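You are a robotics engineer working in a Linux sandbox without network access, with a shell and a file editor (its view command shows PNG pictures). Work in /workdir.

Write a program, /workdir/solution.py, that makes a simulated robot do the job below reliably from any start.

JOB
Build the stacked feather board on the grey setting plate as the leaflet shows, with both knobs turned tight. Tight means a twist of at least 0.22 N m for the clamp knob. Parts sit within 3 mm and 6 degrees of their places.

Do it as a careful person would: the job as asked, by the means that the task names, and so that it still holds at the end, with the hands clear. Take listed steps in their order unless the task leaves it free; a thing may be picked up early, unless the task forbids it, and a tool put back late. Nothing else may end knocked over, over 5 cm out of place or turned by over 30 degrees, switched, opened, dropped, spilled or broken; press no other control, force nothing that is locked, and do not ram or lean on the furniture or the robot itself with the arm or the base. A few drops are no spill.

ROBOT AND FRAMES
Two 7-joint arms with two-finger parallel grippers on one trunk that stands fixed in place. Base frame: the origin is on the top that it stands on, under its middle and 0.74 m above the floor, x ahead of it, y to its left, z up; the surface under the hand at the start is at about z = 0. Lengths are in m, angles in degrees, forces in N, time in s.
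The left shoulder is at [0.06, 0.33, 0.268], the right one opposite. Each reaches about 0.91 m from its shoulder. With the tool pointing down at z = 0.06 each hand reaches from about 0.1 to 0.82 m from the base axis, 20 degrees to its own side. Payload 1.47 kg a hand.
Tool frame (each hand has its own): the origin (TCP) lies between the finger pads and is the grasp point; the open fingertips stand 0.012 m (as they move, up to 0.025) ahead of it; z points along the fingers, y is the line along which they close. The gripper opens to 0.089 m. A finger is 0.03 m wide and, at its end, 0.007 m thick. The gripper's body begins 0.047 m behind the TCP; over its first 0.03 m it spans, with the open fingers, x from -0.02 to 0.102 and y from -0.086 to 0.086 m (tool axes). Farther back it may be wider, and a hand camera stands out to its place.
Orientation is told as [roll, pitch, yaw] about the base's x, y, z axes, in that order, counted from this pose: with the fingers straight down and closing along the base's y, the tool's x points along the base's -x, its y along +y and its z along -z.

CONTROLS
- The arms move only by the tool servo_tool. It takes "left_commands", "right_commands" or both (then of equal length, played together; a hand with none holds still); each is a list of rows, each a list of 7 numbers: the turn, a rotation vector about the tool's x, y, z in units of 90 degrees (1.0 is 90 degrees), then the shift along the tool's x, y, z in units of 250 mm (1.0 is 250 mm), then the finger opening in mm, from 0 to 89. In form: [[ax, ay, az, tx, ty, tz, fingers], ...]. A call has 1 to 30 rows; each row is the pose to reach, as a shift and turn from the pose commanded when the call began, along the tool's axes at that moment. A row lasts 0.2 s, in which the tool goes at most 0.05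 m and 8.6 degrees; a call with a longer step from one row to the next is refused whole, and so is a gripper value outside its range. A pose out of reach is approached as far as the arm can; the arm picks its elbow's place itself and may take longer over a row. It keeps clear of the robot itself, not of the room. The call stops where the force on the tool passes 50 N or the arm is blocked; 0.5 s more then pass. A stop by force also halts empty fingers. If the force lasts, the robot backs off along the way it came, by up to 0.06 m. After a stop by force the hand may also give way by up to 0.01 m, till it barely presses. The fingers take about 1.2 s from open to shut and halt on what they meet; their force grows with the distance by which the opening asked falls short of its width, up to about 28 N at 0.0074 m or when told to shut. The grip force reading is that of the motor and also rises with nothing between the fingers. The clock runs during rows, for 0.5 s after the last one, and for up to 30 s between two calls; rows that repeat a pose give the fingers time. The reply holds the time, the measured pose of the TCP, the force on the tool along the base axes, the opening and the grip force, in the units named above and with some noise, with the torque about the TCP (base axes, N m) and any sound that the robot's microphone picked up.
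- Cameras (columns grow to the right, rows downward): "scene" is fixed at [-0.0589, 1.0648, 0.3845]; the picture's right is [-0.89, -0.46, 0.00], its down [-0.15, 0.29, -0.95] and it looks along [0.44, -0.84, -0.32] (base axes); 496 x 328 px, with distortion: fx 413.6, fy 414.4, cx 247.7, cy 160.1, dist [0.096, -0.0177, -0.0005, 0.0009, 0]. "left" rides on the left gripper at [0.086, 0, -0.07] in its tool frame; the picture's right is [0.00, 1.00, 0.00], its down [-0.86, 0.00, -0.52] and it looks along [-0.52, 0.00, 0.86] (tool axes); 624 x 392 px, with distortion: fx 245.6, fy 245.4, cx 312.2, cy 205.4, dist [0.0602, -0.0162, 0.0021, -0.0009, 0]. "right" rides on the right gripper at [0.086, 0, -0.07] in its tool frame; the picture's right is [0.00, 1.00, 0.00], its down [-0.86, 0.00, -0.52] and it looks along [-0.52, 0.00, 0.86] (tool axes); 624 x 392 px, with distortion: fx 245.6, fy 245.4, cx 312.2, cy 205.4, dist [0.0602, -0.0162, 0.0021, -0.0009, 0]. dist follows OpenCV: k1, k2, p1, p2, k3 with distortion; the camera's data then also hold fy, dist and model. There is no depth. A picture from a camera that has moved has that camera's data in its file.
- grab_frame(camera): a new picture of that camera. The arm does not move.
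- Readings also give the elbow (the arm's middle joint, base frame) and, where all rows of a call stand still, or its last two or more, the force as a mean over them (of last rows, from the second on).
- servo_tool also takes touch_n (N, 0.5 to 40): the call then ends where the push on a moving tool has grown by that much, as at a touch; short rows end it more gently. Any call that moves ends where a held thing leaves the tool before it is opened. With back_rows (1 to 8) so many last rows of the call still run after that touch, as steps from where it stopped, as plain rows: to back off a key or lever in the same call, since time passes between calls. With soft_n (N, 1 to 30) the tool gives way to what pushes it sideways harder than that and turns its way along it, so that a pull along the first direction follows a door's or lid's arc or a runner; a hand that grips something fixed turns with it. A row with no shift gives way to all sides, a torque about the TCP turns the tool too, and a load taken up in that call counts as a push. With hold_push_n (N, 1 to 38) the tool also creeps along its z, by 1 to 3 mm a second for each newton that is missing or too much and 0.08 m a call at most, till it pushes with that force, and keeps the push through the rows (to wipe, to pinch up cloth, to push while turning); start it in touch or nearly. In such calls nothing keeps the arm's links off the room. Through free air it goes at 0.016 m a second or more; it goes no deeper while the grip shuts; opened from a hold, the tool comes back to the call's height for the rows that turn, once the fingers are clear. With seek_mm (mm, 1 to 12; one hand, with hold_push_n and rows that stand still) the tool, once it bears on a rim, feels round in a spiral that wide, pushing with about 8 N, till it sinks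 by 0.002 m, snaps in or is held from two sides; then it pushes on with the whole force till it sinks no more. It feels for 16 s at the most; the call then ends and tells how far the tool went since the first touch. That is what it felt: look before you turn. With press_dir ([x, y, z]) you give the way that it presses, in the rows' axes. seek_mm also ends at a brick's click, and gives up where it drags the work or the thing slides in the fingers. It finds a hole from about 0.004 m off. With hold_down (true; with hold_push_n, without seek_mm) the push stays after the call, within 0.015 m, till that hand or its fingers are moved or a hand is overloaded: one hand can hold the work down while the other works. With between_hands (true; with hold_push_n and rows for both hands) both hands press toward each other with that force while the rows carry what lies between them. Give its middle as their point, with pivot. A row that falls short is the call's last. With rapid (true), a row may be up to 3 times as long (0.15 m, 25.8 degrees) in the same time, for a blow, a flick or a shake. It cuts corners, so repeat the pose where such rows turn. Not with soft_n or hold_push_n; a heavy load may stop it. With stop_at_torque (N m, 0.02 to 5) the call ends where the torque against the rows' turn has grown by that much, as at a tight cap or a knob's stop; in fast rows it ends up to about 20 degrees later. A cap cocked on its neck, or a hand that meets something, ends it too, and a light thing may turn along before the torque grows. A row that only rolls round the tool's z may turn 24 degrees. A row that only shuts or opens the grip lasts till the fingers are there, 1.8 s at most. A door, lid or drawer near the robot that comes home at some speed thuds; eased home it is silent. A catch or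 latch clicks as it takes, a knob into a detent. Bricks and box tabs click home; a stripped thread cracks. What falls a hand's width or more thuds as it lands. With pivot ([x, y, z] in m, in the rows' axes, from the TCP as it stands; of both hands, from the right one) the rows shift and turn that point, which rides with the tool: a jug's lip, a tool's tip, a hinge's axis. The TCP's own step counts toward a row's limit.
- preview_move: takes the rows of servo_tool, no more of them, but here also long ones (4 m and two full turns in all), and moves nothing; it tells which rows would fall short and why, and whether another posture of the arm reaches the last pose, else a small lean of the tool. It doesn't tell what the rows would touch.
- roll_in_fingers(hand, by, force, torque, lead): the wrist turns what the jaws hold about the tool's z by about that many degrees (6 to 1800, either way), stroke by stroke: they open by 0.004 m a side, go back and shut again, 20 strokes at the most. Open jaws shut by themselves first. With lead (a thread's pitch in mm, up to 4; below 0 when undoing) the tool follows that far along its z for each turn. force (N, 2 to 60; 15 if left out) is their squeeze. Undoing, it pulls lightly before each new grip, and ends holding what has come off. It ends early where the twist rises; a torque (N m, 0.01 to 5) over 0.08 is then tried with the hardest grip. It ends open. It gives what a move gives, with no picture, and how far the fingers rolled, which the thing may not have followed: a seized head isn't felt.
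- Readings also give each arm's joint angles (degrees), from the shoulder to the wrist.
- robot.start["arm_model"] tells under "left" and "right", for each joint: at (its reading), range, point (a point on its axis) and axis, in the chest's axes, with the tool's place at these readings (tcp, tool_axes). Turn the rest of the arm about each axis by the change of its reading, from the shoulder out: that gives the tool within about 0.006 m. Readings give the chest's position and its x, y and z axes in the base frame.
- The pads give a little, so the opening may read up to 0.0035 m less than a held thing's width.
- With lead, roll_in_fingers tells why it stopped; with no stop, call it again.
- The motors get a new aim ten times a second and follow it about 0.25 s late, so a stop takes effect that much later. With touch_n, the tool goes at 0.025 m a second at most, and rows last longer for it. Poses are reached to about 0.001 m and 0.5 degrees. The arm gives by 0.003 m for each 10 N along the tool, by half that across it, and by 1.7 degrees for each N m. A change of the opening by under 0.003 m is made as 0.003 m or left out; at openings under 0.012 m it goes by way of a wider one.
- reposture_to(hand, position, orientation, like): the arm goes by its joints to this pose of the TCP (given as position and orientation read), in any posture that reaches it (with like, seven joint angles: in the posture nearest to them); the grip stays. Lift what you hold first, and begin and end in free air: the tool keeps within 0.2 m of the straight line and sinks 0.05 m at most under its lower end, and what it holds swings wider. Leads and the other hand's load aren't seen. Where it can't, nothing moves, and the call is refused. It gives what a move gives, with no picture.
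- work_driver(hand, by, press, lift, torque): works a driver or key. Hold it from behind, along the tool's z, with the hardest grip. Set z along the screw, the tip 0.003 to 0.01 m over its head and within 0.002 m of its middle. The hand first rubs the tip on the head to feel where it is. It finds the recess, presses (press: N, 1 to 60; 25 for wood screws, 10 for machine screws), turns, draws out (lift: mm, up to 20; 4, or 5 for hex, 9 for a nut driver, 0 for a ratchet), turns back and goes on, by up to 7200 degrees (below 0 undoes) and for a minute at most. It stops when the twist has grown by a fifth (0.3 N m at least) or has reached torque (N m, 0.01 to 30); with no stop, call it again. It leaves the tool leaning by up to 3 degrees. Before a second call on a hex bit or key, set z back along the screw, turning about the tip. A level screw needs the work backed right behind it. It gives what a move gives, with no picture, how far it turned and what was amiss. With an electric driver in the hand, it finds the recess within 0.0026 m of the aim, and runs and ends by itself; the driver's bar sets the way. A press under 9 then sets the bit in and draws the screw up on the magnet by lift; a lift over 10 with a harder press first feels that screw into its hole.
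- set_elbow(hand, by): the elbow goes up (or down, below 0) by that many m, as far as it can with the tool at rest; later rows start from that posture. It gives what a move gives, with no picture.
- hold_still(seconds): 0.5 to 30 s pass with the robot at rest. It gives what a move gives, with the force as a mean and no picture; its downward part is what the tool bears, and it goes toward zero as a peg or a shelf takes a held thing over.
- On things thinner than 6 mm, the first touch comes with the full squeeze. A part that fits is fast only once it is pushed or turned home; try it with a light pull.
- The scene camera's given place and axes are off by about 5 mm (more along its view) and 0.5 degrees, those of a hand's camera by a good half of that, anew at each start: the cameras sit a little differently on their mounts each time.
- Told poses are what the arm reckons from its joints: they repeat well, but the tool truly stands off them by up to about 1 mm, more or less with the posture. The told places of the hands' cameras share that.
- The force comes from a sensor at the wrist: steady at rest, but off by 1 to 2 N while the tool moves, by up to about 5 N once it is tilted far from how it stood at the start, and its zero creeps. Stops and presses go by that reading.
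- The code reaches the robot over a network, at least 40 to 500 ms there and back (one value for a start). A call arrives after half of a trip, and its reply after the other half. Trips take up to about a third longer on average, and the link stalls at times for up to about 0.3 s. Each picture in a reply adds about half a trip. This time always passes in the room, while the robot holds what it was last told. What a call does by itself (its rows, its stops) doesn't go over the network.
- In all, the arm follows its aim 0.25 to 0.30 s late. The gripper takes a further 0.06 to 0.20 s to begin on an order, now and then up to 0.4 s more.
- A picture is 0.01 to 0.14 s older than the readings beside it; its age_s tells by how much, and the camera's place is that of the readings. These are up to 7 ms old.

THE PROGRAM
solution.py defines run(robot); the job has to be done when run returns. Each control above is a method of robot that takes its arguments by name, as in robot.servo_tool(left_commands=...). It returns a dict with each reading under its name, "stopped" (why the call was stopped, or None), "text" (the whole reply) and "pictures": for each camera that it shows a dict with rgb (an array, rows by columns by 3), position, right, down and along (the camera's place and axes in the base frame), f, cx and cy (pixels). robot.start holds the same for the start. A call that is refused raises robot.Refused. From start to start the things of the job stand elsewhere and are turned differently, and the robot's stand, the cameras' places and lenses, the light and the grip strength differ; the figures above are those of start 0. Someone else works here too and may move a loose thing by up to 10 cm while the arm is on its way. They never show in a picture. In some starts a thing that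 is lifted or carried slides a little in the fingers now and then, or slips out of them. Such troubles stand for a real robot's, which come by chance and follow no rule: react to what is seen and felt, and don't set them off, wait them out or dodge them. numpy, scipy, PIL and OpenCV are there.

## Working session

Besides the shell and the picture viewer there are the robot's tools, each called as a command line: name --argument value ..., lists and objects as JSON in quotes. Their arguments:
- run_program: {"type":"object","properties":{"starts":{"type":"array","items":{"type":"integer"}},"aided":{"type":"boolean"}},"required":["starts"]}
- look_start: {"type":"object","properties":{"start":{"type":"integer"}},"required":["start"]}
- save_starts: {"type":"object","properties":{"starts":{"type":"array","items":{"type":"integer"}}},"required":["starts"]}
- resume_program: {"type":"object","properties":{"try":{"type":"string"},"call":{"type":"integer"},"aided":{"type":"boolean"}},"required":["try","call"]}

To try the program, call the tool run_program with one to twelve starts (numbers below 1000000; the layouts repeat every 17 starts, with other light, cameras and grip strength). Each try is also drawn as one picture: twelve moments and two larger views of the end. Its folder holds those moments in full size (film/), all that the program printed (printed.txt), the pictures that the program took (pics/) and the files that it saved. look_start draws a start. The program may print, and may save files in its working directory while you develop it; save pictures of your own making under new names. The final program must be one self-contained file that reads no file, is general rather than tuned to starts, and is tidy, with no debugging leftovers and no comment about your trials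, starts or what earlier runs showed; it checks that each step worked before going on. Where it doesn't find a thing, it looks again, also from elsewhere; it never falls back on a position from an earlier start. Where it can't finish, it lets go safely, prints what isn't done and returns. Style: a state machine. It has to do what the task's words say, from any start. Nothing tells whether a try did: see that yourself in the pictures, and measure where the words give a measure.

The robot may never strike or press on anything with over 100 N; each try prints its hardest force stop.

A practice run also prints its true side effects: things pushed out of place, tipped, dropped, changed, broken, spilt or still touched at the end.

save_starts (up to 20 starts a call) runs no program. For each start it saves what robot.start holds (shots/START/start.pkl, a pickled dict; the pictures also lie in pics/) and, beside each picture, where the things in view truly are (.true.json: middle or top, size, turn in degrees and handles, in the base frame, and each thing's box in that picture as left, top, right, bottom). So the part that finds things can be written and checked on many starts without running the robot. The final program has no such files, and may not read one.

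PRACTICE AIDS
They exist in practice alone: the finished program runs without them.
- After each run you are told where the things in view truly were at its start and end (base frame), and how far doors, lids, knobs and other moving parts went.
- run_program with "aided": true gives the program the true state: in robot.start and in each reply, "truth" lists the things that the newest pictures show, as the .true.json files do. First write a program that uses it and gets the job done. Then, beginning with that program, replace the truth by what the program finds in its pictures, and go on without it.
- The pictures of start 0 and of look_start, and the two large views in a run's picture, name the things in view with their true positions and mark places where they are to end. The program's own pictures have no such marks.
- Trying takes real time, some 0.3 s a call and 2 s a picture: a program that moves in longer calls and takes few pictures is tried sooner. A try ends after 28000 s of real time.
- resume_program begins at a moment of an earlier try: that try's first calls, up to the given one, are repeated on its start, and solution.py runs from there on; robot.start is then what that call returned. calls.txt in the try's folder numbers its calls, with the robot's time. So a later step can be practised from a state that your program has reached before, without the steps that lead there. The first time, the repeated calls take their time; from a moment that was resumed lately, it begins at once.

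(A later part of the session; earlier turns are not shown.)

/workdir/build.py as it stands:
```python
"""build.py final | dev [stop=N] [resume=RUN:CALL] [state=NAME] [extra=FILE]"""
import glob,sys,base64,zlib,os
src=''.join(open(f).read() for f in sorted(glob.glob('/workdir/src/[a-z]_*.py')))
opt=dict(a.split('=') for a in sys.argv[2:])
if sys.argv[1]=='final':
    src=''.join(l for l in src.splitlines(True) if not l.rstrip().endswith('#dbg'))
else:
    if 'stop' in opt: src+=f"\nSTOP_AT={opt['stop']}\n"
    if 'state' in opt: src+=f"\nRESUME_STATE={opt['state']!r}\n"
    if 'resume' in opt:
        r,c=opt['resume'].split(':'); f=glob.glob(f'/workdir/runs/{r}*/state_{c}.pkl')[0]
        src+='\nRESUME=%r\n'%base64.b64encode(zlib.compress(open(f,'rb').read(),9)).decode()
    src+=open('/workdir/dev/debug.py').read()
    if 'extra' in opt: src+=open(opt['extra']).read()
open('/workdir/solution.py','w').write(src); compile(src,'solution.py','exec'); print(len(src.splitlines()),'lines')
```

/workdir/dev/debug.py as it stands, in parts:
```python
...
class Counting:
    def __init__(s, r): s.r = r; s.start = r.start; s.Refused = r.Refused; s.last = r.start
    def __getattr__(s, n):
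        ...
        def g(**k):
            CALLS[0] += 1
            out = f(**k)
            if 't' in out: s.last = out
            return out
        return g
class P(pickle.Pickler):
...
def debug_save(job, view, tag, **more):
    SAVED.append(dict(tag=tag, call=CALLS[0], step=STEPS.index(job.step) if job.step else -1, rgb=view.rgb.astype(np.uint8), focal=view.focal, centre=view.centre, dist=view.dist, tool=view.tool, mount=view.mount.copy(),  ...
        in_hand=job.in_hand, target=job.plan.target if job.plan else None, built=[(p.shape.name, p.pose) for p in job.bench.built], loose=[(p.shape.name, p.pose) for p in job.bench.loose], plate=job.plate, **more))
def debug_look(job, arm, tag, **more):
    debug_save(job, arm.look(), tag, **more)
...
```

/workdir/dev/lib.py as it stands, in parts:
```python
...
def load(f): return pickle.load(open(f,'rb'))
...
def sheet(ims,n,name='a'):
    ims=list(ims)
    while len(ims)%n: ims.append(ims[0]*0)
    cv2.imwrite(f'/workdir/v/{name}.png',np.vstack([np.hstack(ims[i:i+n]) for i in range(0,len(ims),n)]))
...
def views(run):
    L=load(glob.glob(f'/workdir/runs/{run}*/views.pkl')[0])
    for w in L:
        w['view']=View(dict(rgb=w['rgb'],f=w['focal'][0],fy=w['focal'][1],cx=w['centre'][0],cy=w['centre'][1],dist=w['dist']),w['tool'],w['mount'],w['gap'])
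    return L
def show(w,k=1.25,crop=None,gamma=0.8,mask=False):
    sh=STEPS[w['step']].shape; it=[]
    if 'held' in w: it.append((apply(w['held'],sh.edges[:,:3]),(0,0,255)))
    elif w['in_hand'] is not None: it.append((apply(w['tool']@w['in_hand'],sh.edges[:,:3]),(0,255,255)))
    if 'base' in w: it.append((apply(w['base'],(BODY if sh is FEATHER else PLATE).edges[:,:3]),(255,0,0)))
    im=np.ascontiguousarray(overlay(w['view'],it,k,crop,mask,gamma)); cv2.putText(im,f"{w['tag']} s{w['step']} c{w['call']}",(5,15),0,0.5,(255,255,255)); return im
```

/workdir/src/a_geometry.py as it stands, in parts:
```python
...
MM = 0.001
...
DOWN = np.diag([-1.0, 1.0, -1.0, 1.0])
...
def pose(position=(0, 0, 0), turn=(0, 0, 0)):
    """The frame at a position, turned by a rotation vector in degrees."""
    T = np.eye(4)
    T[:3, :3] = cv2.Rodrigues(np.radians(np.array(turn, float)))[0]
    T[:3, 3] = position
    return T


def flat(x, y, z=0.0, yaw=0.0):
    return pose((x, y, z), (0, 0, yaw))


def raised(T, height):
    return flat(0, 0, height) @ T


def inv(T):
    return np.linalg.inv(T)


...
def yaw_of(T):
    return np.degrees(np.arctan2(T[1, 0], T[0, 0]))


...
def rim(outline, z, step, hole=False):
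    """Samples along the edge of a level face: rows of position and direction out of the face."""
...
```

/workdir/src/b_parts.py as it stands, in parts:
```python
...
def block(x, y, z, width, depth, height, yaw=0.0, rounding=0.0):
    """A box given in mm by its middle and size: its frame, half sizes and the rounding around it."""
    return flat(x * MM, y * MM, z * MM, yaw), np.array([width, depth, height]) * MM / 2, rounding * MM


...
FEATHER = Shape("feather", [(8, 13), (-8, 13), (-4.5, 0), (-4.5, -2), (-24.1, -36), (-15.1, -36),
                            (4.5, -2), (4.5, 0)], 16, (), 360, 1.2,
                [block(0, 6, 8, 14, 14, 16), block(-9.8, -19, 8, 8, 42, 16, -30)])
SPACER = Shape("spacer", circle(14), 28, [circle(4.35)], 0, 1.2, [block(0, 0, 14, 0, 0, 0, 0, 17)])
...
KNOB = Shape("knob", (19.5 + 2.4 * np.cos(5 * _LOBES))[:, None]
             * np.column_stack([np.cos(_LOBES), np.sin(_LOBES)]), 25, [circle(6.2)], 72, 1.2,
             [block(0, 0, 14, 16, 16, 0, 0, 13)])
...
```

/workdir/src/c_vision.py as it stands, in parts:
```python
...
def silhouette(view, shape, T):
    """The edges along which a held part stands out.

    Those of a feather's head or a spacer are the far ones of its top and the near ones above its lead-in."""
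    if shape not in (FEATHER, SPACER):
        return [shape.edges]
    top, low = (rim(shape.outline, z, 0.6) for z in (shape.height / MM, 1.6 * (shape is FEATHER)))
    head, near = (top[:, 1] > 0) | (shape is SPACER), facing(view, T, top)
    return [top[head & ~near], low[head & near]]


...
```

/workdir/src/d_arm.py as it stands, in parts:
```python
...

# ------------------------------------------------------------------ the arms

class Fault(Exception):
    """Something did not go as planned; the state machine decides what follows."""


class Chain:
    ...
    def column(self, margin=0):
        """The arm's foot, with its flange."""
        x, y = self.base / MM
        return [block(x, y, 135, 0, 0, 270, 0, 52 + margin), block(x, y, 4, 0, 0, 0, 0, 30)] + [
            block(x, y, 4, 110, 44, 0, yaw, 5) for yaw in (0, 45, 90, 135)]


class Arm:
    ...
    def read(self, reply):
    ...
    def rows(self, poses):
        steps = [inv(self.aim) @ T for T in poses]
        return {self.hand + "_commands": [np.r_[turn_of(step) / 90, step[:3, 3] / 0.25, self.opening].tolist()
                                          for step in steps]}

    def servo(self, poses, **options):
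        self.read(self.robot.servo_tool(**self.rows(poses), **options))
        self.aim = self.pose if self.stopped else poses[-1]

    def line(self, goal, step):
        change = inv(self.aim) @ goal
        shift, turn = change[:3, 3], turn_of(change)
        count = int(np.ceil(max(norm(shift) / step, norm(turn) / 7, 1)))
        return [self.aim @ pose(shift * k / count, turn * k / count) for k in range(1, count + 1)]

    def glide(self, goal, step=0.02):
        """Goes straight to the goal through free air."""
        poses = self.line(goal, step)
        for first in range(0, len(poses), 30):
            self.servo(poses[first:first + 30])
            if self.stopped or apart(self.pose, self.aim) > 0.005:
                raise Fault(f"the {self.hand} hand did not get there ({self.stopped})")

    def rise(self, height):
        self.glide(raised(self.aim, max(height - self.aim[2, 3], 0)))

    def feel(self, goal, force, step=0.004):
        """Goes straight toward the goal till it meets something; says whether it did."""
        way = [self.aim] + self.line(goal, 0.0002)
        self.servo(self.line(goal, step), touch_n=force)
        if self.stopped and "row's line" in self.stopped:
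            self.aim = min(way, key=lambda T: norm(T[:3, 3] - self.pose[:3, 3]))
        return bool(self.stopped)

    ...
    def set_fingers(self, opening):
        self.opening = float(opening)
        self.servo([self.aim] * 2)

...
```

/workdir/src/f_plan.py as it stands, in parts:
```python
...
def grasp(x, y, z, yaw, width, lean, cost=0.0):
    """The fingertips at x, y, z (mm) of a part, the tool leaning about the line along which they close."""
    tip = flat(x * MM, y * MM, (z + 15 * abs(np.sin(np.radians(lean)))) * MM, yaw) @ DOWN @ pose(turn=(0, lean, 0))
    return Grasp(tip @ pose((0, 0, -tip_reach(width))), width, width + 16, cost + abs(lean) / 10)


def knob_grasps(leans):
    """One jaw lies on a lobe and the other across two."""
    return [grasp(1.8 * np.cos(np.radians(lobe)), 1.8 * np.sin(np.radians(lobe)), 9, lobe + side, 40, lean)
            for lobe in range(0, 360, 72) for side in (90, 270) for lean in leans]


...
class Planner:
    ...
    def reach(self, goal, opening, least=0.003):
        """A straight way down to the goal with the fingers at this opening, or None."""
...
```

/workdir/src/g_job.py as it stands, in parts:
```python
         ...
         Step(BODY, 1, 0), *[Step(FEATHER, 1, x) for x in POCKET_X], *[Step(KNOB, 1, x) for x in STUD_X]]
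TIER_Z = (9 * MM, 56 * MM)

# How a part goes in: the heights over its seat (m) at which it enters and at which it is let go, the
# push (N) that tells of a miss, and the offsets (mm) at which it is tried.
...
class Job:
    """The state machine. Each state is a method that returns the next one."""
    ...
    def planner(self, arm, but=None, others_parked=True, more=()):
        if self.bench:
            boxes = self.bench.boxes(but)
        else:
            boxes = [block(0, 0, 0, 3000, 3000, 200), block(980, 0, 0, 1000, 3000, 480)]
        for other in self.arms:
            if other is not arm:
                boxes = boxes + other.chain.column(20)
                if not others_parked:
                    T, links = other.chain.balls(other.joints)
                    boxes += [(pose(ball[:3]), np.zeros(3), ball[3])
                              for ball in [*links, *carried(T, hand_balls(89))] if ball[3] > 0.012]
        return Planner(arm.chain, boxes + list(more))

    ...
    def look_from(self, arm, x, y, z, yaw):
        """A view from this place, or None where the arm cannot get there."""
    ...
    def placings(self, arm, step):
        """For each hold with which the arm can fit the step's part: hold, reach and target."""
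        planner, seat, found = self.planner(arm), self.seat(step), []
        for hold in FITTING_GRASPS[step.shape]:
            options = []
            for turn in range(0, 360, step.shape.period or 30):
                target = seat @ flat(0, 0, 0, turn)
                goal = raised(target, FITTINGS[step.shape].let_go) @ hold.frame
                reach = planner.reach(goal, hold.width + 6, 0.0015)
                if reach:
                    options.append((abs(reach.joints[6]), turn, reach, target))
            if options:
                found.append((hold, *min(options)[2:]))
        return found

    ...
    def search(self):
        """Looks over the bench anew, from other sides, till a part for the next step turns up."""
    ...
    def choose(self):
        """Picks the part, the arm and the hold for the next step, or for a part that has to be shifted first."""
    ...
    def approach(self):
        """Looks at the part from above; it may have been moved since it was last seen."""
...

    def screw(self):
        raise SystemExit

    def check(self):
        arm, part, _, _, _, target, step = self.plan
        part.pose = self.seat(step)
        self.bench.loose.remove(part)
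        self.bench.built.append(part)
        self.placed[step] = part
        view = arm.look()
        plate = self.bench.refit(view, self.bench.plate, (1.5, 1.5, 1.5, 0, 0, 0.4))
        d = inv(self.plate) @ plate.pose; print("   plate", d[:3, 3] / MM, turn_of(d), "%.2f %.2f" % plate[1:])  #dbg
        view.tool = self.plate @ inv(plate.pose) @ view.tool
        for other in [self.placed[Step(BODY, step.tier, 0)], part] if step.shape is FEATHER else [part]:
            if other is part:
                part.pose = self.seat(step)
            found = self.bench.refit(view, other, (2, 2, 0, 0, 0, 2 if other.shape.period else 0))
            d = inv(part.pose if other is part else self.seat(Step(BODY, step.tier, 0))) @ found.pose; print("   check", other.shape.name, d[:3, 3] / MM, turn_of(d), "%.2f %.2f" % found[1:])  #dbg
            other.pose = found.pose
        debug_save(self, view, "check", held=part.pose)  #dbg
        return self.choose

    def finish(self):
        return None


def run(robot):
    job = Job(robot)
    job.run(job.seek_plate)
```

View /workdir/start0/pics/000_scene.png

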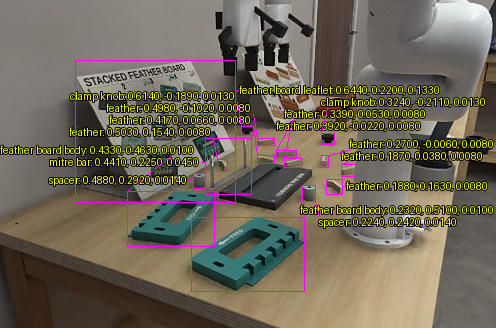

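```bash
cd /workdir; sed -i 's/boxes = boxes + other.chain.column(20)/boxes = boxes + other.chain.column(65)/' src/g_job.py
python - <<'E'
import pickle
d=pickle.load(open('/workdir/shots/0/start.pkl','rb')) 
print(d['arm_model']['left']['range'], d['arm_model']['left']['axis'])
E
python - <<'E'
s=open('/workdir/dev/debug.py').read()
s=s.replace("plate=job.plate, **more))","plate=job.plate, truth=job.robot.truth, **more))")
s=s.replace("s.last = r.start","s.last = r.start; s.truth = None").replace("            return out\n","            if out.get('truth'): s.truth = out['truth']\n            return out\n")
open('/workdir/dev/debug.py','w').write(s)
E
python build.py dev resume=018:447; tail -3 runs/018_start0/calls.txt | cut -c1-200
```

```text
[[-175.0, 175.0], [-116.0, 118.0], [-175.0, 175.0], [-3.0, 181.0], [-175.0, 175.0], [-95.0, 178.0], [-175.0, 175.0]] [[0.0, 0.0, -1.0], [0.9888, 0.1489, 0.0], [0.0959, -0.6369, -0.765], [0.5557, 0.6719, -0.4897], [-0.702, 0.6948, 0.1566], [0.7035, 0.7107, 0.0009], [-0.0009, -0.0004, 1.0]]
1321 lines
445 618.4 s servo_tool
446 619.7 s servo_tool
447 619.8 s grab_frame
```

resume_program --try "018_start0" --call 447 --aided true

```text
start 0: the program ran to its end; ended at 626 s after 4 calls; force stops 0; side effects: none; picture: runs/019_start0/film.png
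truly, at the start (base frame, m): mitre bar middle [0.441, 0.225, 0.045], turned -91.0 degrees; feather board body middle [0.232, 0.51, 0.01], turned -99.0 degrees; feather middle [0.392, -0.022, 0.008], turned 152.0 degrees; feather middle [0.503, 0.154, 0.008], turned -108.0 degrees; feather middle [0.339, 0.053, 0.008], turned -179.0 degrees; feather middle [0.188, 0.163, 0.008], turned -107.0 degrees; feather board body middle [0.433, 0.463, 0.01], turned 103.0 degrees; feather middle [0.417, 0.066, 0.008], turned -73.0 degrees; feather middle [0.187, 0.038, 0.008], turned 179.0 degrees; feather middle [0.27, -0.006, 0.008], turned 37.0 degrees; feather middle [0.498, -0.102, 0.008], turned 166.0 degrees; spacer middle [0.224, 0.242, 0.014], turned -171.0 degrees; spacer middle [0.488, 0.292, 0.014], turned -143.0 degrees; clamp knob middle [0.324, -0.211, 0.013], turned 79.0 degrees; clamp knob middle [0.614, -0.189, 0.013], turned 53.0 degrees; feather board leaflet middle [0.644, 0.22, 0.133], turned -90.0 degrees
truly, at the end (base frame, m): mitre bar middle [0.35, 0.22, 0.053], turned -90.0 degrees; feather board body middle [0.346, 0.219, 0.028], turned -90.0 degrees; feather middle [0.289, 0.25, 0.076], turned -90.0 degrees; feather middle [0.292, 0.251, 0.029], turned -90.0 degrees; feather middle [0.293, 0.155, 0.029], turned -90.0 degrees; feather middle [0.137, -0.213, 0.008], turned 116.0 degrees; feather middle [0.292, 0.283, 0.029], turned -90.0 degrees; feather board body middle [0.343, 0.219, 0.075], turned -90.0 degrees; feather middle [0.055, -0.098, 0.008], turned 60.0 degrees; feather middle [0.292, 0.219, 0.029], turned -90.0 degrees; feather middle [0.292, 0.187, 0.029], turned -90.0 degrees; feather middle [0.27, -0.006, 0.008], turned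 37.0 degrees; feather middle [0.288, 0.282, 0.076], turned -90.0 degrees; spacer middle [0.35, 0.142, 0.051], turned -142.0 degrees; spacer middle [0.35, 0.298, 0.051], turned -172.0 degrees; clamp knob middle [0.324, -0.211, 0.013], turned 79.0 degrees
```

```bash
cd /workdir; ./lg 019
```

```text
== /workdir/runs/019_start0
[choose call 447 t 620]
 (1, 8.0) feather [0.05 -0.09] left [90. -2. 0. 129. 0. 53. -150.] gap 38 lean 0
Traceback (most recent call last):
 File "solution.py", line 1315, in run
 job.run(getattr(job, globals().get('RESUME_STATE') or n))
 ~~~~~~~^^^^^^^^^^^^^^^^^^^^^^^^^^^^^^^^^^^^^^^^^^^^^^^^^^
 File "solution.py", line 931, in run
 state = state()
 File "solution.py", line 1148, in take
 raise Fault("out of reach")
<run_path>.Fault: out of reach
```

```bash
cd /workdir; cat > dev/x1.py <<'E'

def _exp(self):
    left, right = self.arms
    arm = self.plan.arm
    goal = self.plan.part.pose @ self.plan.hold.frame
    print(arm.joints, arm.pose[:3,3], yaw_of(arm.pose@DOWN), right.joints)
    print(self.robot.preview_move(**arm.rows(arm.line(goal, 0.03)))["text"])
    for dx,dy in ((0.03,0),(0.06,0),(0,0.03),(0,0.06),(0,0.12),(-0.03,0.1),(0.1,-0.05),(0.1,-0.1),(0.07,-0.11)):
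        T = flat(dx,dy)@goal
        print(T[:3,3], self.robot.preview_move(**arm.rows(arm.line(T, 0.03)))["text"][:400])
def _go(self):
    self.choose(); self.approach(); _exp(self)
Job.exp = _go
E
python build.py dev resume=018:447 state=exp extra=dev/x1.py
```

```text
1336 lines
```

resume_program --try "018_start0" --call 447 --aided true

```text
start 0: the program ran to its end; ended at 627 s after 13 calls; force stops 0; side effects: none; picture: runs/020_start0/film.png
truly, at the start (base frame, m): mitre bar middle [0.441, 0.225, 0.045], turned -91.0 degrees; feather board body middle [0.232, 0.51, 0.01], turned -99.0 degrees; feather middle [0.392, -0.022, 0.008], turned 152.0 degrees; feather middle [0.503, 0.154, 0.008], turned -108.0 degrees; feather middle [0.339, 0.053, 0.008], turned -179.0 degrees; feather middle [0.188, 0.163, 0.008], turned -107.0 degrees; feather board body middle [0.433, 0.463, 0.01], turned 103.0 degrees; feather middle [0.417, 0.066, 0.008], turned -73.0 degrees; feather middle [0.187, 0.038, 0.008], turned 179.0 degrees; feather middle [0.27, -0.006, 0.008], turned 37.0 degrees; feather middle [0.498, -0.102, 0.008], turned 166.0 degrees; spacer middle [0.224, 0.242, 0.014], turned -171.0 degrees; spacer middle [0.488, 0.292, 0.014], turned -143.0 degrees; clamp knob middle [0.324, -0.211, 0.013], turned 79.0 degrees; clamp knob middle [0.614, -0.189, 0.013], turned 53.0 degrees; feather board leaflet middle [0.644, 0.22, 0.133], turned -90.0 degrees
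truly, at the end (base frame, m): mitre bar middle [0.35, 0.22, 0.053], turned -90.0 degrees; feather board body middle [0.346, 0.219, 0.028], turned -90.0 degrees; feather middle [0.289, 0.25, 0.076], turned -90.0 degrees; feather middle [0.292, 0.251, 0.029], turned -90.0 degrees; feather middle [0.293, 0.155, 0.029], turned -90.0 degrees; feather middle [0.137, -0.213, 0.008], turned 116.0 degrees; feather middle [0.292, 0.283, 0.029], turned -90.0 degrees; feather board body middle [0.343, 0.219, 0.075], turned -90.0 degrees; feather middle [0.055, -0.098, 0.008], turned 60.0 degrees; feather middle [0.292, 0.219, 0.029], turned -90.0 degrees; feather middle [0.292, 0.187, 0.029], turned -90.0 degrees; feather middle [0.27, -0.006, 0.008], turned 37.0 degrees; feather middle [0.288, 0.282, 0.076], turned -90.0 degrees; spacer middle [0.35, 0.142, 0.051], turned -142.0 degrees; spacer middle [0.35, 0.298, 0.051], turned -172.0 degrees; clamp knob middle [0.324, -0.211, 0.013], turned 79.0 degrees
```

```bash
cd /workdir; W=500 ./lg 020
```

```text
== /workdir/runs/020_start0
 (1, 8.0) feather [0.05 -0.09] left [90. -2. 0. 129. 0. 53. -150.] gap 38 lean 0
[81.9 -2.2 7.7 129.5 0.6 52.6 -150. ] [0.06 -0.11 0.17] -59.29999999999999 [-49.9 -11.5 -1.7 117.3 -0.4 74.1 0.5]
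left hand would fall short: row 5 (row 5: the arm would meet the robot's body; short by 0.009 m and 0.0 degrees; no clear posture reaches the last pose from here; it does with the tool turned by [4.0, 15.0, 0.0] degrees about the base axes)
[0.09 -0.11 0.03] every row is in reach
[0.12 -0.11 0.03] every row is in reach
[0.06 -0.08 0.03] left hand would fall short: row 3, 4, 5 (row 3: the arm would meet the robot's body; short by 0.013 m and 0.0 degrees; no clear posture reaches the last pose from here; it does with the tool turned by [4.0, 15.0, 0.0] degrees about the base axes)
[0.06 -0.05 0.03] left hand would fall short: row 4, 5, 6 (row 4: the arm would meet the robot's body; short by 0.023 m and 0.0 degrees; no clear posture reaches the last pose from here; it does with the tool turned by [-8.0, 13.0, 0.0] degrees about the base axes)
[0.06 0.01 0.03] left hand would fall short: row 5, 6, 7 (row 5: the arm would meet the robot's body; short by 0.009 m and 0.0 degrees; no clear posture reaches the last pose from here)
[0.03 -0.01 0.03] left hand would fall short: row 2, 3, 4, 5, 6 (row 2: the arm would meet the robot's body; short by 0.011 m and 0.0 degrees; no clear posture reaches the last pose from here)
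[0.16 -0.16 0.03] every row is in reach
[0.16 -0.21 0.03] left hand would fall short: row 6, 7 (row 6: the arm would meet the other arm; short by 0.031 m and 0.0 degrees; no clear posture reaches the last pose from here; it does with the tool turned by [-8.0, 13.0, 0.0] degrees about the base axes)
[0.13 -0.22 0.03] left hand would fall short: row 4, 5, 6, 7 (row 4: the arm would meet the other arm; short by 0.009 m and 0.0 degrees; no clear posture reaches the last pose from here; it does with the tool turned by [-8.0, 13.0, 0.0] degrees about the base axes)
```

```bash
cd /workdir; cat > dev/x1.py <<'E'

import re
def _go(self):
    out = []
    for arm in self.arms:
      s = np.sign(arm.chain.base[1])
      for yaw in (0, 90, 180, -90):
        if self.look_from(arm, 0.22, 0.0, 0.2, yaw) is None: print('no', yaw); continue
        for z in (0.01, 0.17, 0.27):
            for y in (0.2, 0.12, 0.06, 0, -0.06, -0.12):
                y *= s
                way = [flat(0.2, y, z, yaw) @ DOWN] + [flat(x, y, z, yaw) @ DOWN for x in np.arange(0.19, -0.09, -0.01)]
                text = self.robot.preview_move(**arm.rows(way))["text"]
                m = re.search(r"\(row (\d+): ([^;]*); short by ([\d.]+)", text)
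                out.append((arm.hand, yaw, z, y, way[int(m[1]) - 1][0, 3] + float(m[3]) if m else None, m[2] if m else text))
                print(out[-1])
    pickle.dump(out, open('probe.pkl', 'wb'))
Job.exp = _go
E
python build.py dev resume=018:447 state=exp extra=dev/x1.py
```

```text
1341 lines
```

resume_program --try "018_start0" --call 447 --aided true

```text
start 0: the program ran to its end; ended at 672 s after 163 calls; force stops 0; side effects: none; picture: runs/021_start0/film.png
truly, at the start (base frame, m): mitre bar middle [0.441, 0.225, 0.045], turned -91.0 degrees; feather board body middle [0.232, 0.51, 0.01], turned -99.0 degrees; feather middle [0.392, -0.022, 0.008], turned 152.0 degrees; feather middle [0.503, 0.154, 0.008], turned -108.0 degrees; feather middle [0.339, 0.053, 0.008], turned -179.0 degrees; feather middle [0.188, 0.163, 0.008], turned -107.0 degrees; feather board body middle [0.433, 0.463, 0.01], turned 103.0 degrees; feather middle [0.417, 0.066, 0.008], turned -73.0 degrees; feather middle [0.187, 0.038, 0.008], turned 179.0 degrees; feather middle [0.27, -0.006, 0.008], turned 37.0 degrees; feather middle [0.498, -0.102, 0.008], turned 166.0 degrees; spacer middle [0.224, 0.242, 0.014], turned -171.0 degrees; spacer middle [0.488, 0.292, 0.014], turned -143.0 degrees; clamp knob middle [0.324, -0.211, 0.013], turned 79.0 degrees; clamp knob middle [0.614, -0.189, 0.013], turned 53.0 degrees; feather board leaflet middle [0.644, 0.22, 0.133], turned -90.0 degrees
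truly, at the end (base frame, m): mitre bar middle [0.35, 0.22, 0.053], turned -90.0 degrees; feather board body middle [0.346, 0.219, 0.028], turned -90.0 degrees; feather middle [0.289, 0.25, 0.076], turned -90.0 degrees; feather middle [0.292, 0.251, 0.029], turned -90.0 degrees; feather middle [0.293, 0.155, 0.029], turned -90.0 degrees; feather middle [0.137, -0.213, 0.008], turned 116.0 degrees; feather middle [0.292, 0.283, 0.029], turned -90.0 degrees; feather board body middle [0.343, 0.219, 0.075], turned -90.0 degrees; feather middle [0.055, -0.098, 0.008], turned 60.0 degrees; feather middle [0.292, 0.219, 0.029], turned -90.0 degrees; feather middle [0.292, 0.187, 0.029], turned -90.0 degrees; feather middle [0.27, -0.006, 0.008], turned 37.0 degrees; feather middle [0.288, 0.282, 0.076], turned -90.0 degrees; spacer middle [0.35, 0.298, 0.051], turned -172.0 degrees; clamp knob middle [0.324, -0.211, 0.013], turned 79.0 degrees; clamp knob middle [0.614, -0.189, 0.013], turned 53.0 degrees
```

```bash
cd /workdir; python - <<'E'
import pickle,itertools,glob
o=pickle.load(open(glob.glob('runs/021*/probe.pkl')[0],'rb'))
for k,g in itertools.groupby(o,lambda r:r[:3]):
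    print(k,' '.join(f"{r[3]:+.2f}:{'--' if r[4] is None else '%.3f'%r[4]}{'B' if 'body' in r[5] else 'O' if 'other' in r[5] else '' if r[4] is None else '?'+r[5][-14:]}" for r in g))
E
grep -v "^(" runs/021*/log.txt | tail
```

```text
('left', 0, 0.01) +0.20:0.180? the shoulder) +0.12:-- +0.06:0.060B +0.00:0.140B -0.06:0.060B -0.12:-0.053B
('left', 0, 0.17) +0.20:-- +0.12:-- +0.06:0.005B +0.00:0.088B -0.06:0.006B -0.12:-0.051B
('left', 0, 0.27) +0.20:-- +0.12:-- +0.06:-0.020B +0.00:0.062B -0.06:-0.020B -0.12:-0.064B
('left', 90, 0.01) +0.20:0.180? the shoulder) +0.12:0.042B +0.06:0.056B +0.00:0.111B -0.06:0.057B -0.12:-0.050B
('left', 90, 0.17) +0.20:-- +0.12:-0.013B +0.06:-0.014B +0.00:0.050B -0.06:-0.004B -0.12:0.163O
('left', 90, 0.27) +0.20:-- +0.12:-0.039B +0.06:-0.039B +0.00:0.024B -0.06:-0.030B -0.12:0.151O
('left', 180, 0.01) +0.20:0.180? the shoulder) +0.12:-- +0.06:0.060B +0.00:0.089B -0.06:0.060B -0.12:-0.051B
('left', 180, 0.17) +0.20:-- +0.12:-- +0.06:-0.001B +0.00:0.036B -0.06:-0.001B -0.12:-0.051B
('left', 180, 0.27) +0.20:-- +0.12:-- +0.06:-0.028B +0.00:0.010B -0.06:-0.026B -0.12:-0.064B
('left', -90, 0.01) +0.20:0.209B +0.12:0.014B +0.06:0.056B +0.00:0.111B -0.06:0.056B -0.12:0.042B
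('left', -90, 0.17) +0.20:0.146B +0.12:-- +0.06:-0.004B +0.00:0.050B -0.06:0.001B -0.12:-0.013B
('left', -90, 0.27) +0.20:-- +0.12:-- +0.06:-0.030B +0.00:0.024B -0.06:-0.025B -0.12:-0.038B
('right', 0, 0.01) -0.20:0.180? the shoulder) -0.12:-- -0.06:0.062B -0.00:0.139B +0.06:0.063B +0.12:-0.040B
('right', 0, 0.17) -0.20:0.086B -0.12:-- -0.06:0.005B -0.00:0.088B +0.06:0.006B +0.12:-0.050B
('right', 0, 0.27) -0.20:-- -0.12:-- -0.06:-0.021B -0.00:0.061B +0.06:-0.019B +0.12:-0.064B
('right', 90, 0.01) -0.20:0.209B -0.12:0.014B -0.06:0.067B -0.00:0.112B +0.06:0.066B +0.12:0.042B
('right', 90, 0.17) -0.20:0.146B -0.12:-- -0.06:-0.004B -0.00:0.057B +0.06:0.001B +0.12:-0.013B
('right', 90, 0.27) -0.20:-- -0.12:-- -0.06:-0.030B -0.00:0.031B +0.06:-0.025B +0.12:-0.038B
('right', 180, 0.01) -0.20:0.180? the shoulder) -0.12:-- -0.06:0.063B -0.00:0.089B +0.06:0.063B +0.12:-0.051B
('right', 180, 0.17) -0.20:0.084B -0.12:-- -0.06:-0.001B -0.00:0.036B +0.06:-0.001B +0.12:-0.051B
('right', 180, 0.27) -0.20:-- -0.12:-- -0.06:-0.026B -0.00:0.010B +0.06:-0.028B +0.12:-0.064B
('right', -90, 0.01) -0.20:0.180? the shoulder) -0.12:0.042B -0.06:0.067B -0.00:0.112B +0.06:0.066B +0.12:-0.050B
('right', -90, 0.17) -0.20:-- -0.12:-0.013B -0.06:-0.014B -0.00:0.057B +0.06:-0.004B +0.12:0.163O
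('right', -90, 0.27) -0.20:-- -0.12:-0.039B -0.06:-0.039B -0.00:0.031B +0.06:-0.030B +0.12:0.152O
```

```bash
cd /workdir; python - <<'E'
import re
s=open('src/g_job.py').read()
s=s.replace("""                boxes = boxes + other.chain.column(65)
""","""                boxes = boxes + other.chain.column(65) + [TRUNK]
""")
open('src/g_job.py','w').write(s)
s=open('src/d_arm.py').read()
s=s.replace('''# ------------------------------------------------------------------ the arms

''','''# ------------------------------------------------------------------ the arms

TRUNK = block(0, 0, 135, 0, 0, 270, 0, 38)


''')
open('src/d_arm.py','w').write(s)
E
python build.py dev resume=018:447
```

```text
1324 lines
```

resume_program --try "018_start0" --call 447 --aided true

```text
start 0: the program ran to its end; ended at 801 s after 125 calls; force stops 0; side effects: fb knob is still touched; picture: runs/022_start0/film.png
truly, at the start (base frame, m): mitre bar middle [0.441, 0.225, 0.045], turned -91.0 degrees; feather board body middle [0.232, 0.51, 0.01], turned -99.0 degrees; feather middle [0.392, -0.022, 0.008], turned 152.0 degrees; feather middle [0.503, 0.154, 0.008], turned -108.0 degrees; feather middle [0.339, 0.053, 0.008], turned -179.0 degrees; feather middle [0.188, 0.163, 0.008], turned -107.0 degrees; feather board body middle [0.433, 0.463, 0.01], turned 103.0 degrees; feather middle [0.417, 0.066, 0.008], turned -73.0 degrees; feather middle [0.187, 0.038, 0.008], turned 179.0 degrees; feather middle [0.27, -0.006, 0.008], turned 37.0 degrees; feather middle [0.498, -0.102, 0.008], turned 166.0 degrees; spacer middle [0.224, 0.242, 0.014], turned -171.0 degrees; spacer middle [0.488, 0.292, 0.014], turned -143.0 degrees; clamp knob middle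 [0.324, -0.211, 0.013], turned 79.0 degrees; clamp knob middle [0.614, -0.189, 0.013], turned 53.0 degrees; feather board leaflet middle [0.644, 0.22, 0.133], turned -90.0 degrees
truly, at the end (base frame, m): mitre bar middle [0.35, 0.22, 0.053], turned -90.0 degrees; feather board body middle [0.346, 0.219, 0.028], turned -90.0 degrees; feather middle [0.288, 0.25, 0.076], turned -90.0 degrees; feather middle [0.292, 0.251, 0.029], turned -90.0 degrees; feather middle [0.293, 0.155, 0.029], turned -90.0 degrees; feather middle [0.289, 0.155, 0.076], turned -91.0 degrees; feather middle [0.292, 0.283, 0.029], turned -90.0 degrees; feather board body middle [0.342, 0.219, 0.075], turned -90.0 degrees; feather middle [0.289, 0.186, 0.076], turned -90.0 degrees; feather middle [0.292, 0.219, 0.029], turned -90.0 degrees; feather middle [0.292, 0.187, 0.029], turned -90.0 degrees; feather middle [0.289, 0.218, 0.076], turned -90.0 degrees; feather middle [0.288, 0.282, 0.076], turned -90.0 degrees; spacer middle [0.35, 0.142, 0.051], turned -142.0 degrees; spacer middle [0.35, 0.298, 0.051], turned -172.0 degrees; clamp knob middle [0.349, 0.298, 0.106], turned 126.0 degrees
```

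```bash
cd /workdir; ./lg 022
```

```text
== /workdir/runs/022_start0
[choose call 447 t 620]
 (1, 8.0) feather [0.27 0.01] left [59. -7. 0. 135. 0. 52. 156.] gap 38 lean 0
 gap 8.1 [0.3 0.48 0.24] [0.61 0.58 1.26]
 gap 8.1 [0.6 0.6 0.9] [-0.08 0.1 0. ]
 base [0.03 -0.23 -0.22] [0. 0. 0.15] 0.62 0.77
 held [-0.07 0.04 0. ] [-0. -0. -0.] 0.83 0.65
 enter (0, 0) [-0.03 0.15 -4. ] [0.3 0.5 -0.4] False
 lowered [0.41 0.16 0.3 ] [0.6 0.4 1.2] False
 check body [0.88 -0.59 0. ] [0. 0. 0.32] 0.66 0.96
 check feather [-0.16 0.57 0. ] [0. 0. 0.26] 0.68 0.88
[choose call 468 t 650]
 None feather [0.05 -0.09] left [-2. 24. 97. 128. -29. 59. 52.] gap 13 lean 0
 gap 8.1 [-0.04 0.57 0.14] [0.94 0.29 1.04]
 gap 8.1 [0.7 0.5 1. ] [-0.07 0.1 0.01]
[choose call 484 t 676]
 (1, 40.0) feather [0.34 -0.02] left [54. 2. 0. 125. 0. 53. 114.] gap 38 lean 0
 gap 8.1 [0.16 0.13 0.04] [0.8 0.05 0.91]
 gap 8.1 [0.7 0. 0.9] [0. 0.1 0.01]
 base [-0.29 -0.34 -0.41] [0. 0. 0.13] 0.62 0.77
 held [0.27 -0.27 0. ] [-0. -0. -0.] 0.84 0.74
 enter (0, 0) [0.22 0.05 -3.78] [0.4 0.6 0.2] False
 lowered [0.23 0.12 -0.7 ] [0.6 0.3 1.3] False
 check body [1.03 -0.87 0. ] [0. 0. 0.44] 0.68 0.83
 check feather [-0.13 0.72 0. ] [0. 0. 0.17] 0.67 0.78
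[choose call 511 t 714]
 None feather [0.12 -0.21] right [28. -44. -1. 162. 14. 86. -153.] gap 37 lean 28
 gap 8.1 [0.19 -0.1 -0.31] [-0.04 1.11 0.02]
 gap 8.1 [0. 0.4 -0.3] [-0.03 -0.01 -0.02]
[choose call 530 t 744]
 (1, 72.0) feather [0.34 -0.02] right [47. -11. -0. 138. -0. 52. -13.] gap 38 lean 0
 gap 8.1 [0.59 -0.32 0.14] [0.29 0.53 -0.13]
 gap 8.1 [-0.4 0.2 -0.7] [-0.02 -0.04 -0.03]
 base [-0.09 -0.65 0.1 ] [0. 0. -0.25] 0.56 0.83
 held [0.3 0.26 -0. ] [0. 0. 0.] 0.86 0.80
 enter (0, 0) [0.14 0.1 -4.26] [-0.2 -0.3 0.1] False
 lowered [0.42 0.25 -0.1 ] [-0.1 0.7 -0.2] False
 check body [1.26 -1.21 0. ] [0. 0. 0.23] 0.67 0.79
 check feather [-0.71 1.24 0. ] [0. 0. 1.04] 0.65 0.84
[choose call 555 t 777]
 (1, -78.0) knob [0.32 -0.21] right [24. -33. 0. 157. 0. 56. -1.] gap 45 lean 0
 gap 40.0 [0.02 -0.53 0.21] [-0.1 0.51 0.67]
 gap 40.0 [0. 0.6 -0.1] [-0.09 -0.01 -0.02]
 base [0.18 -0.21 0.45] [0. 0. 0.03] 0.13 0.87
 held [0.31 0.98 0. ] [-0. -0. 0.] 0.67 0.42
 enter (0, 0) [-0.13 -0.49 -4.2 ] [-0.1 0.4 -0.2] False
[screw call 572 t 801]
```

```bash
cd /workdir/dev; cat > /tmp/s.py <<'E'
from lib import *
L=views('022'); print([(w['tag'],w['call']) for w in L][-5:])
sheet([show(w,1.3) for w in L[-4:]],2)
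print([t for t in L[-1]['truth'] if 'knob' in t['name']])
E
OMP_NUM_THREADS=1 PYTHONPATH=. python /tmp/s.py
cd ..; cat > dev/x1.py <<'E'

def _go(self):
    arm = self.plan.arm
    z0 = (arm.pose @ self.in_hand)[2, 3]
    print(arm.feel(raised(arm.aim, -0.012), 3, 0.002), arm.force, "knob z", (arm.pose @ self.in_hand)[2, 3] / MM, arm.joints)
    for k in range(6):
        reply = self.robot.roll_in_fingers(hand=arm.hand, by=360 if k == 0 else 1800, force=15, torque=0.35, lead=1.25)
        arm.read(reply); print(reply["text"][:900] if k < 1 else reply["text"].split("\n")[0][:400], "\n  z", arm.pose[2, 3] / MM, reply["t"], arm.stopped)
        debug_look(self, arm, "rolled")
        print([(t['centre'], t['yaw']) for t in self.robot.truth if 'knob' in t['name'] or 'body' in t['name'] or 'bar' in t['name']])
        if arm.stopped: break
    arm.aim = arm.pose
    arm.set_fingers(56); arm.rise(0.2)
Job.exp = _go
E
python build.py dev resume=022:572 state=exp extra=dev/x1.py
```

```text
1340 linesTraceback (most recent call last):
  File "/tmp/s.py", line 1, in <module>
    from lib import *
  File "/workdir/dev/lib.py", line 2, in <module>
    exec(''.join(open(f).read() for f in sorted(glob.glob('/workdir/src/[a-z]_*.py'))))
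    ~~~~^^^^^^^^^^^^^^^^^^^^^^^^^^^^^^^^^^^^^^^^^^^^^^^^^^^^^^^^^^^^^^^^^^^^^^^^^^^^^^^
  File "<string>", line 6, in <module>
ModuleNotFoundError: No module named 'cv2'
```

View /workdir/v/a.png

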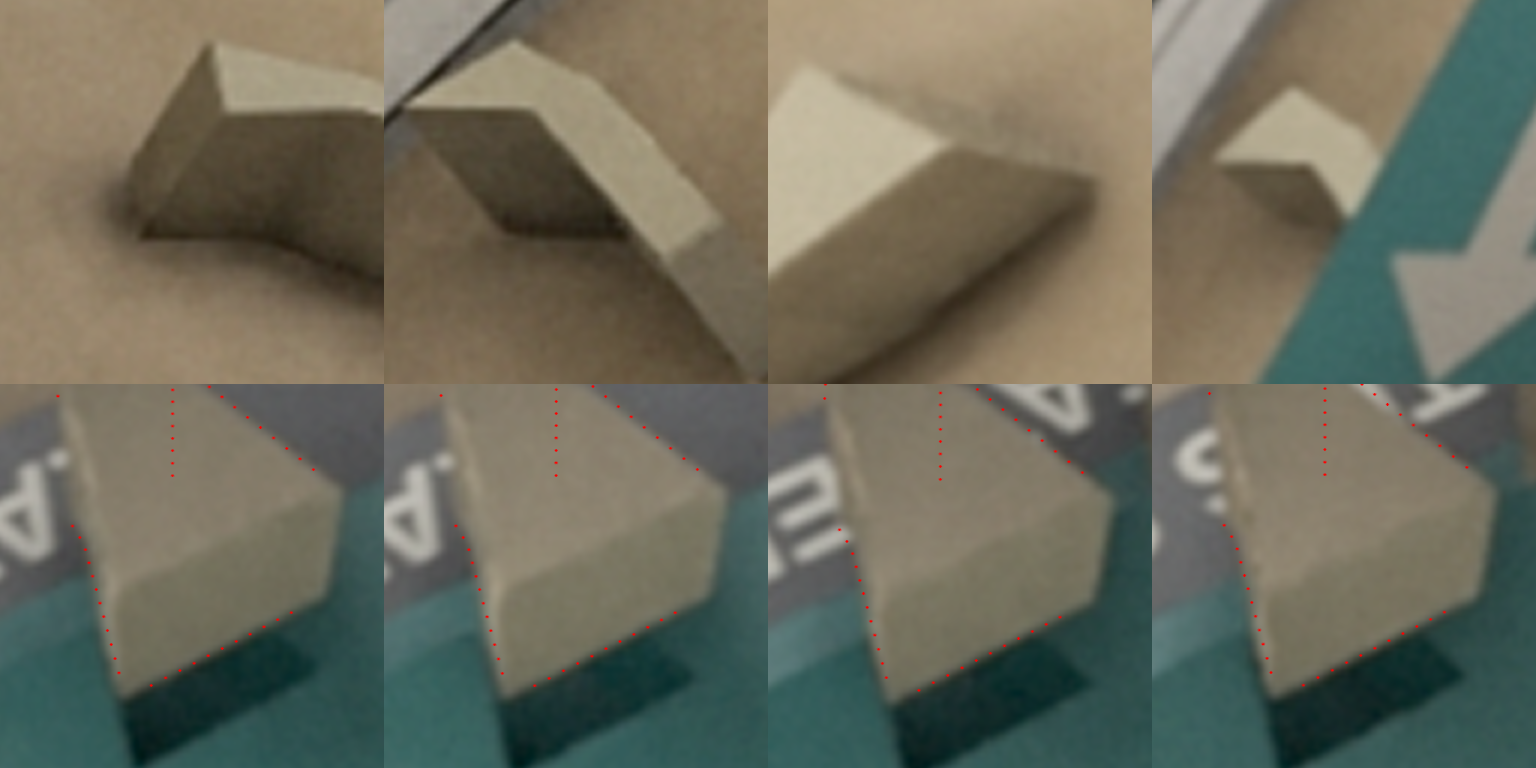

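resume_program --try "022_start0" --call 572 --aided true

```text
start 0: the program ran to its end; ended at 974 s after 9 calls; force stops 0; side effects: none; picture: runs/023_start0/film.png
truly, at the start (base frame, m): mitre bar middle [0.441, 0.225, 0.045], turned -91.0 degrees; feather board body middle [0.232, 0.51, 0.01], turned -99.0 degrees; feather middle [0.392, -0.022, 0.008], turned 152.0 degrees; feather middle [0.503, 0.154, 0.008], turned -108.0 degrees; feather middle [0.339, 0.053, 0.008], turned -179.0 degrees; feather middle [0.188, 0.163, 0.008], turned -107.0 degrees; feather board body middle [0.433, 0.463, 0.01], turned 103.0 degrees; feather middle [0.417, 0.066, 0.008], turned -73.0 degrees; feather middle [0.187, 0.038, 0.008], turned 179.0 degrees; feather middle [0.27, -0.006, 0.008], turned 37.0 degrees; feather middle [0.498, -0.102, 0.008], turned 166.0 degrees; spacer middle [0.224, 0.242, 0.014], turned -171.0 degrees; spacer middle [0.488, 0.292, 0.014], turned -143.0 degrees; clamp knob middle [0.324, -0.211, 0.013], turned 79.0 degrees; clamp knob middle [0.614, -0.189, 0.013], turned 53.0 degrees; feather board leaflet middle [0.644, 0.22, 0.133], turned -90.0 degrees
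truly, at the end (base frame, m): mitre bar middle [0.35, 0.221, 0.053], turned -90.0 degrees; feather board body middle [0.345, 0.221, 0.028], turned -89.0 degrees; feather middle [0.288, 0.252, 0.076], turned -90.0 degrees; feather middle [0.291, 0.251, 0.029], turned -89.0 degrees; feather middle [0.293, 0.156, 0.029], turned -90.0 degrees; feather middle [0.29, 0.156, 0.076], turned -90.0 degrees; feather middle [0.29, 0.283, 0.029], turned -89.0 degrees; feather board body middle [0.342, 0.221, 0.074], turned -89.0 degrees; feather middle [0.289, 0.188, 0.076], turned -90.0 degrees; feather middle [0.291, 0.219, 0.029], turned -89.0 degrees; feather middle [0.293, 0.187, 0.029], turned -89.0 degrees; feather middle [0.289, 0.22, 0.076], turned -90.0 degrees; feather middle [0.287, 0.284, 0.076], turned -89.0 degrees; spacer middle [0.35, 0.143, 0.051], turned -142.0 degrees; spacer middle [0.349, 0.299, 0.051], turned -172.0 degrees; clamp knob middle [0.349, 0.3, 0.096], turned 94.0 degrees
```

```bash
cd /workdir; W=700 ./lg 023
```

```text
== /workdir/runs/023_start0
True [0. 0.7 0.2] knob z 91.00005041417019 [64.5 52.9 1.2 55.1 -1. 71.9 -6.6]
t: 833.0
left_position: [0.3186, 0.6616, 0.3002]
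left_orientation: [0.1, 0.1, -127.8]
left_ft_force: [0.5, 0.5, 0.6]
left_mean force: [0.65, 0.38, 0.68]
left_moment: [-0.07, 0.08, 0.01]
left_opening: 0.014
left_finger_force: 0.0
left_joint angles: [-49.8, -11.4, -2.1, 117.2, -0.3, 74.1, 0.4]
left_elbow: [0.0541, 0.326, 0.566]
right_position: [0.3502, 0.2976, 0.1226]
right_orientation: [0.0, 0.1, -107.6]
right_ft_force: [-0.1, 0.6, -0.2]
right_mean force: [-0.13, 0.48, -0.12]
right_moment: [-0.07, -0.02, -0.02]
right_opening: 0.0599
right_finger_force: 0.0
right_joint angles: [60.7, 53.3, 8.8, 55.1, -7.4, 72.0, -4.2]
right_elbow: [0.1831, -0.0942, 0.402]
chest position: [-0.0, 0.0001, 0.2679]
chest axes: [[1.0, 0.0, 0.0], [0.0, 1.0, 0.0], [0.0, 0.0, 1.0]]
fingers rolled: 360.0
strokes: 4 
 z 122.6 833.0 None
[([0.35, 0.22, 0.053], -90.0), ([0.346, 0.219, 0.028], -90.0), ([0.342, 0.219, 0.075], -90.0), ([0.349, 0.299, 0.102], 127.0)]
t: 900.1 
 z 118.99999999999999 900.1 None
[([0.35, 0.22, 0.053], -90.0), ([0.345, 0.22, 0.028], -90.0), ([0.342, 0.22, 0.075], -90.0), ([0.349, 0.298, 0.099], 136.0), ([0.614, -0.189, 0.013], 53.0)]
t: 971.0 
 z 118.4 971.0 the twist at the wrist rose to the torque asked for
[([0.35, 0.221, 0.053], -90.0), ([0.345, 0.221, 0.028], -89.0), ([0.342, 0.221, 0.074], -89.0), ([0.349, 0.3, 0.096], 94.0)]
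```

```bash
cd /workdir/dev; cat > s.py <<'E'
from lib import *
L=views('022')+views('023'); print([(w['tag'],w['call']) for w in L][-6:])
sheet([show(w,1.6,(120,40,504,330),0.6) for w in L[-6:-2]],2)
print([t for t in L[-1]['truth'] if 'knob' in t['name']])
E
OMP_NUM_THREADS=1 python s.py
```

```text
[('lifted', 565), ('lineup', 568), ('entered', 572), ('rolled', 575), ('rolled', 577), ('rolled', 579)]
[{'name': 'clamp knob', 'centre': [0.349, 0.3, 0.096], 'size': [0.04, 0.042, 0.025], 'yaw': 94.0, 'tilt': 0, 'foot_top_z': [0.084, 0.109]}]
```

View /workdir/v/a.png

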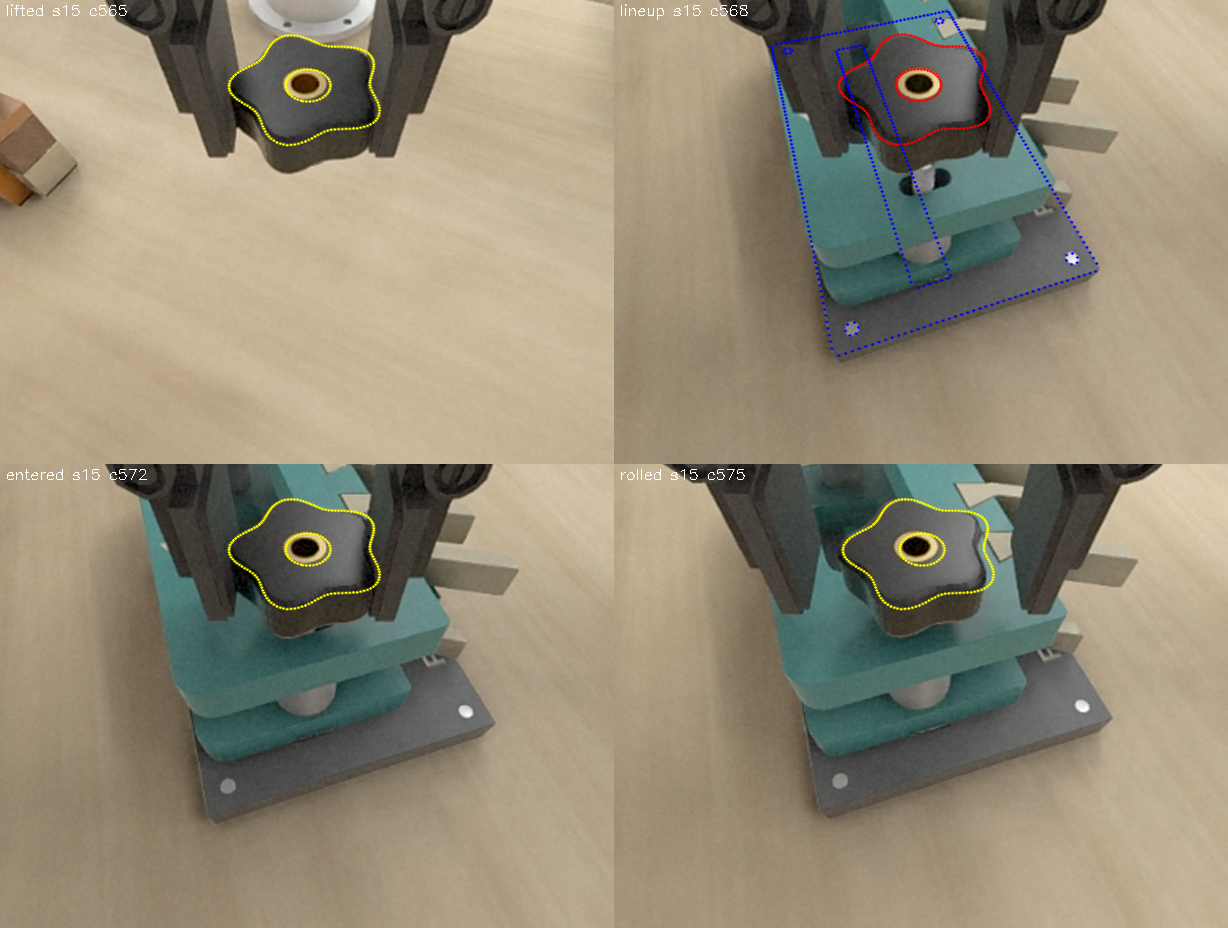

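```bash
cd /workdir; python - <<'E'
s=open('src/f_plan.py').read()
s=s.replace('''def knob_grasps(leans):
    """One jaw lies on a lobe and the other across two."""
    return [grasp(1.8 * np.cos(np.radians(lobe)), 1.8 * np.sin(np.radians(lobe)), 9, lobe + side, 40, lean)
            for lobe in range(0, 360, 72) for side in (90, 270) for lean in leans]
''','''def knob_grasps(leans):
    """Each jaw lies on one lobe, which puts the knob's axis midway between them."""
    return [grasp(0, 0, 9, yaw, 41, lean) for yaw in range(0, 360, 36) for lean in leans]
''')
open('src/f_plan.py','w').write(s)
s=open('src/c_vision.py').read()
s=s.replace('''    if shape not in (FEATHER, SPACER):
        return [shape.edges]
''','''    if shape is KNOB:
        return [rim(KNOB.holes[0], 25, 0.6)]
    if shape not in (FEATHER, SPACER):
        return [shape.edges]
''')
open('src/c_vision.py','w').write(s)
s=open('src/g_job.py').read()
s=s.replace("options.append((abs(reach.joints[6]), turn, reach, target))","options.append((abs(reach.joints[6] - STROKE / 2 * (step.shape is KNOB)), turn, reach, target))")
s=s.replace("TIER_Z = (9 * MM, 56 * MM)\n","TIER_Z = (9 * MM, 56 * MM)\nSTROKE, PITCH = 252, 1.25 * MM\n")
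s=s.replace('''    def screw(self):
        raise SystemExit
''','''    def screw(self):
        arm, part, hold, _, place, _, step = self.plan
        print(arm.feel(raised(arm.aim, -0.008), 3, 0.002), arm.force, "knob z", (arm.pose @ self.in_hand)[2, 3] / MM, arm.joints)
        start = arm.aim
        axis = pose((start @ self.in_hand)[:3, 3])
        for k in range(12):
            arm.servo([axis @ flat(0, 0, -PITCH * a / 360, -a) @ inv(axis) @ arm.aim for a in np.linspace(0, STROKE, 31)[1:]], stop_at_torque=0.08)
            print(k, arm.pose[:3, 3] / MM, yaw_of(arm.pose), arm.joints[6], arm.force, arm.moment, arm.gap, arm.stopped)
            if arm.stopped:
                break
            arm.set_fingers(hold.opening)
            arm.servo([arm.aim @ pose(turn=(0, 0, -a)) for a in np.linspace(0, STROKE, 12)[1:]])
            start = raised(start, -PITCH * STROKE / 360)
            arm.glide(start)
            debug_look(self, arm, "regrip")
            print([(t['centre'], t['yaw']) for t in self.robot.truth if ('knob' in t['name'] or 'body' in t['name'] or 'bar' in t['name']) and t['centre'][2] > 0.02])
            arm.set_fingers(0)
            print("    closed", arm.force, arm.moment, arm.gap)
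        print(arm.text[-400:])
        for k in range(6):
            arm.servo([axis @ flat(0, 0, 0, -a) @ inv(axis) @ arm.aim for a in np.linspace(0, 6, 5)[1:]] , stop_at_torque=0.3)
            print(k, arm.pose[:3, 3] / MM, yaw_of(arm.pose), arm.force, arm.moment, arm.gap, arm.stopped)
            if abs(arm.moment[2]) > 0.35:
                break
        arm.set_fingers(hold.opening)
        self.in_hand = None
        arm.rise(place.hover[2, 3])
        return self.check
''')
open('src/g_job.py','w').write(s)
E
python build.py dev resume=022:555
```

```text
1352 lines
```

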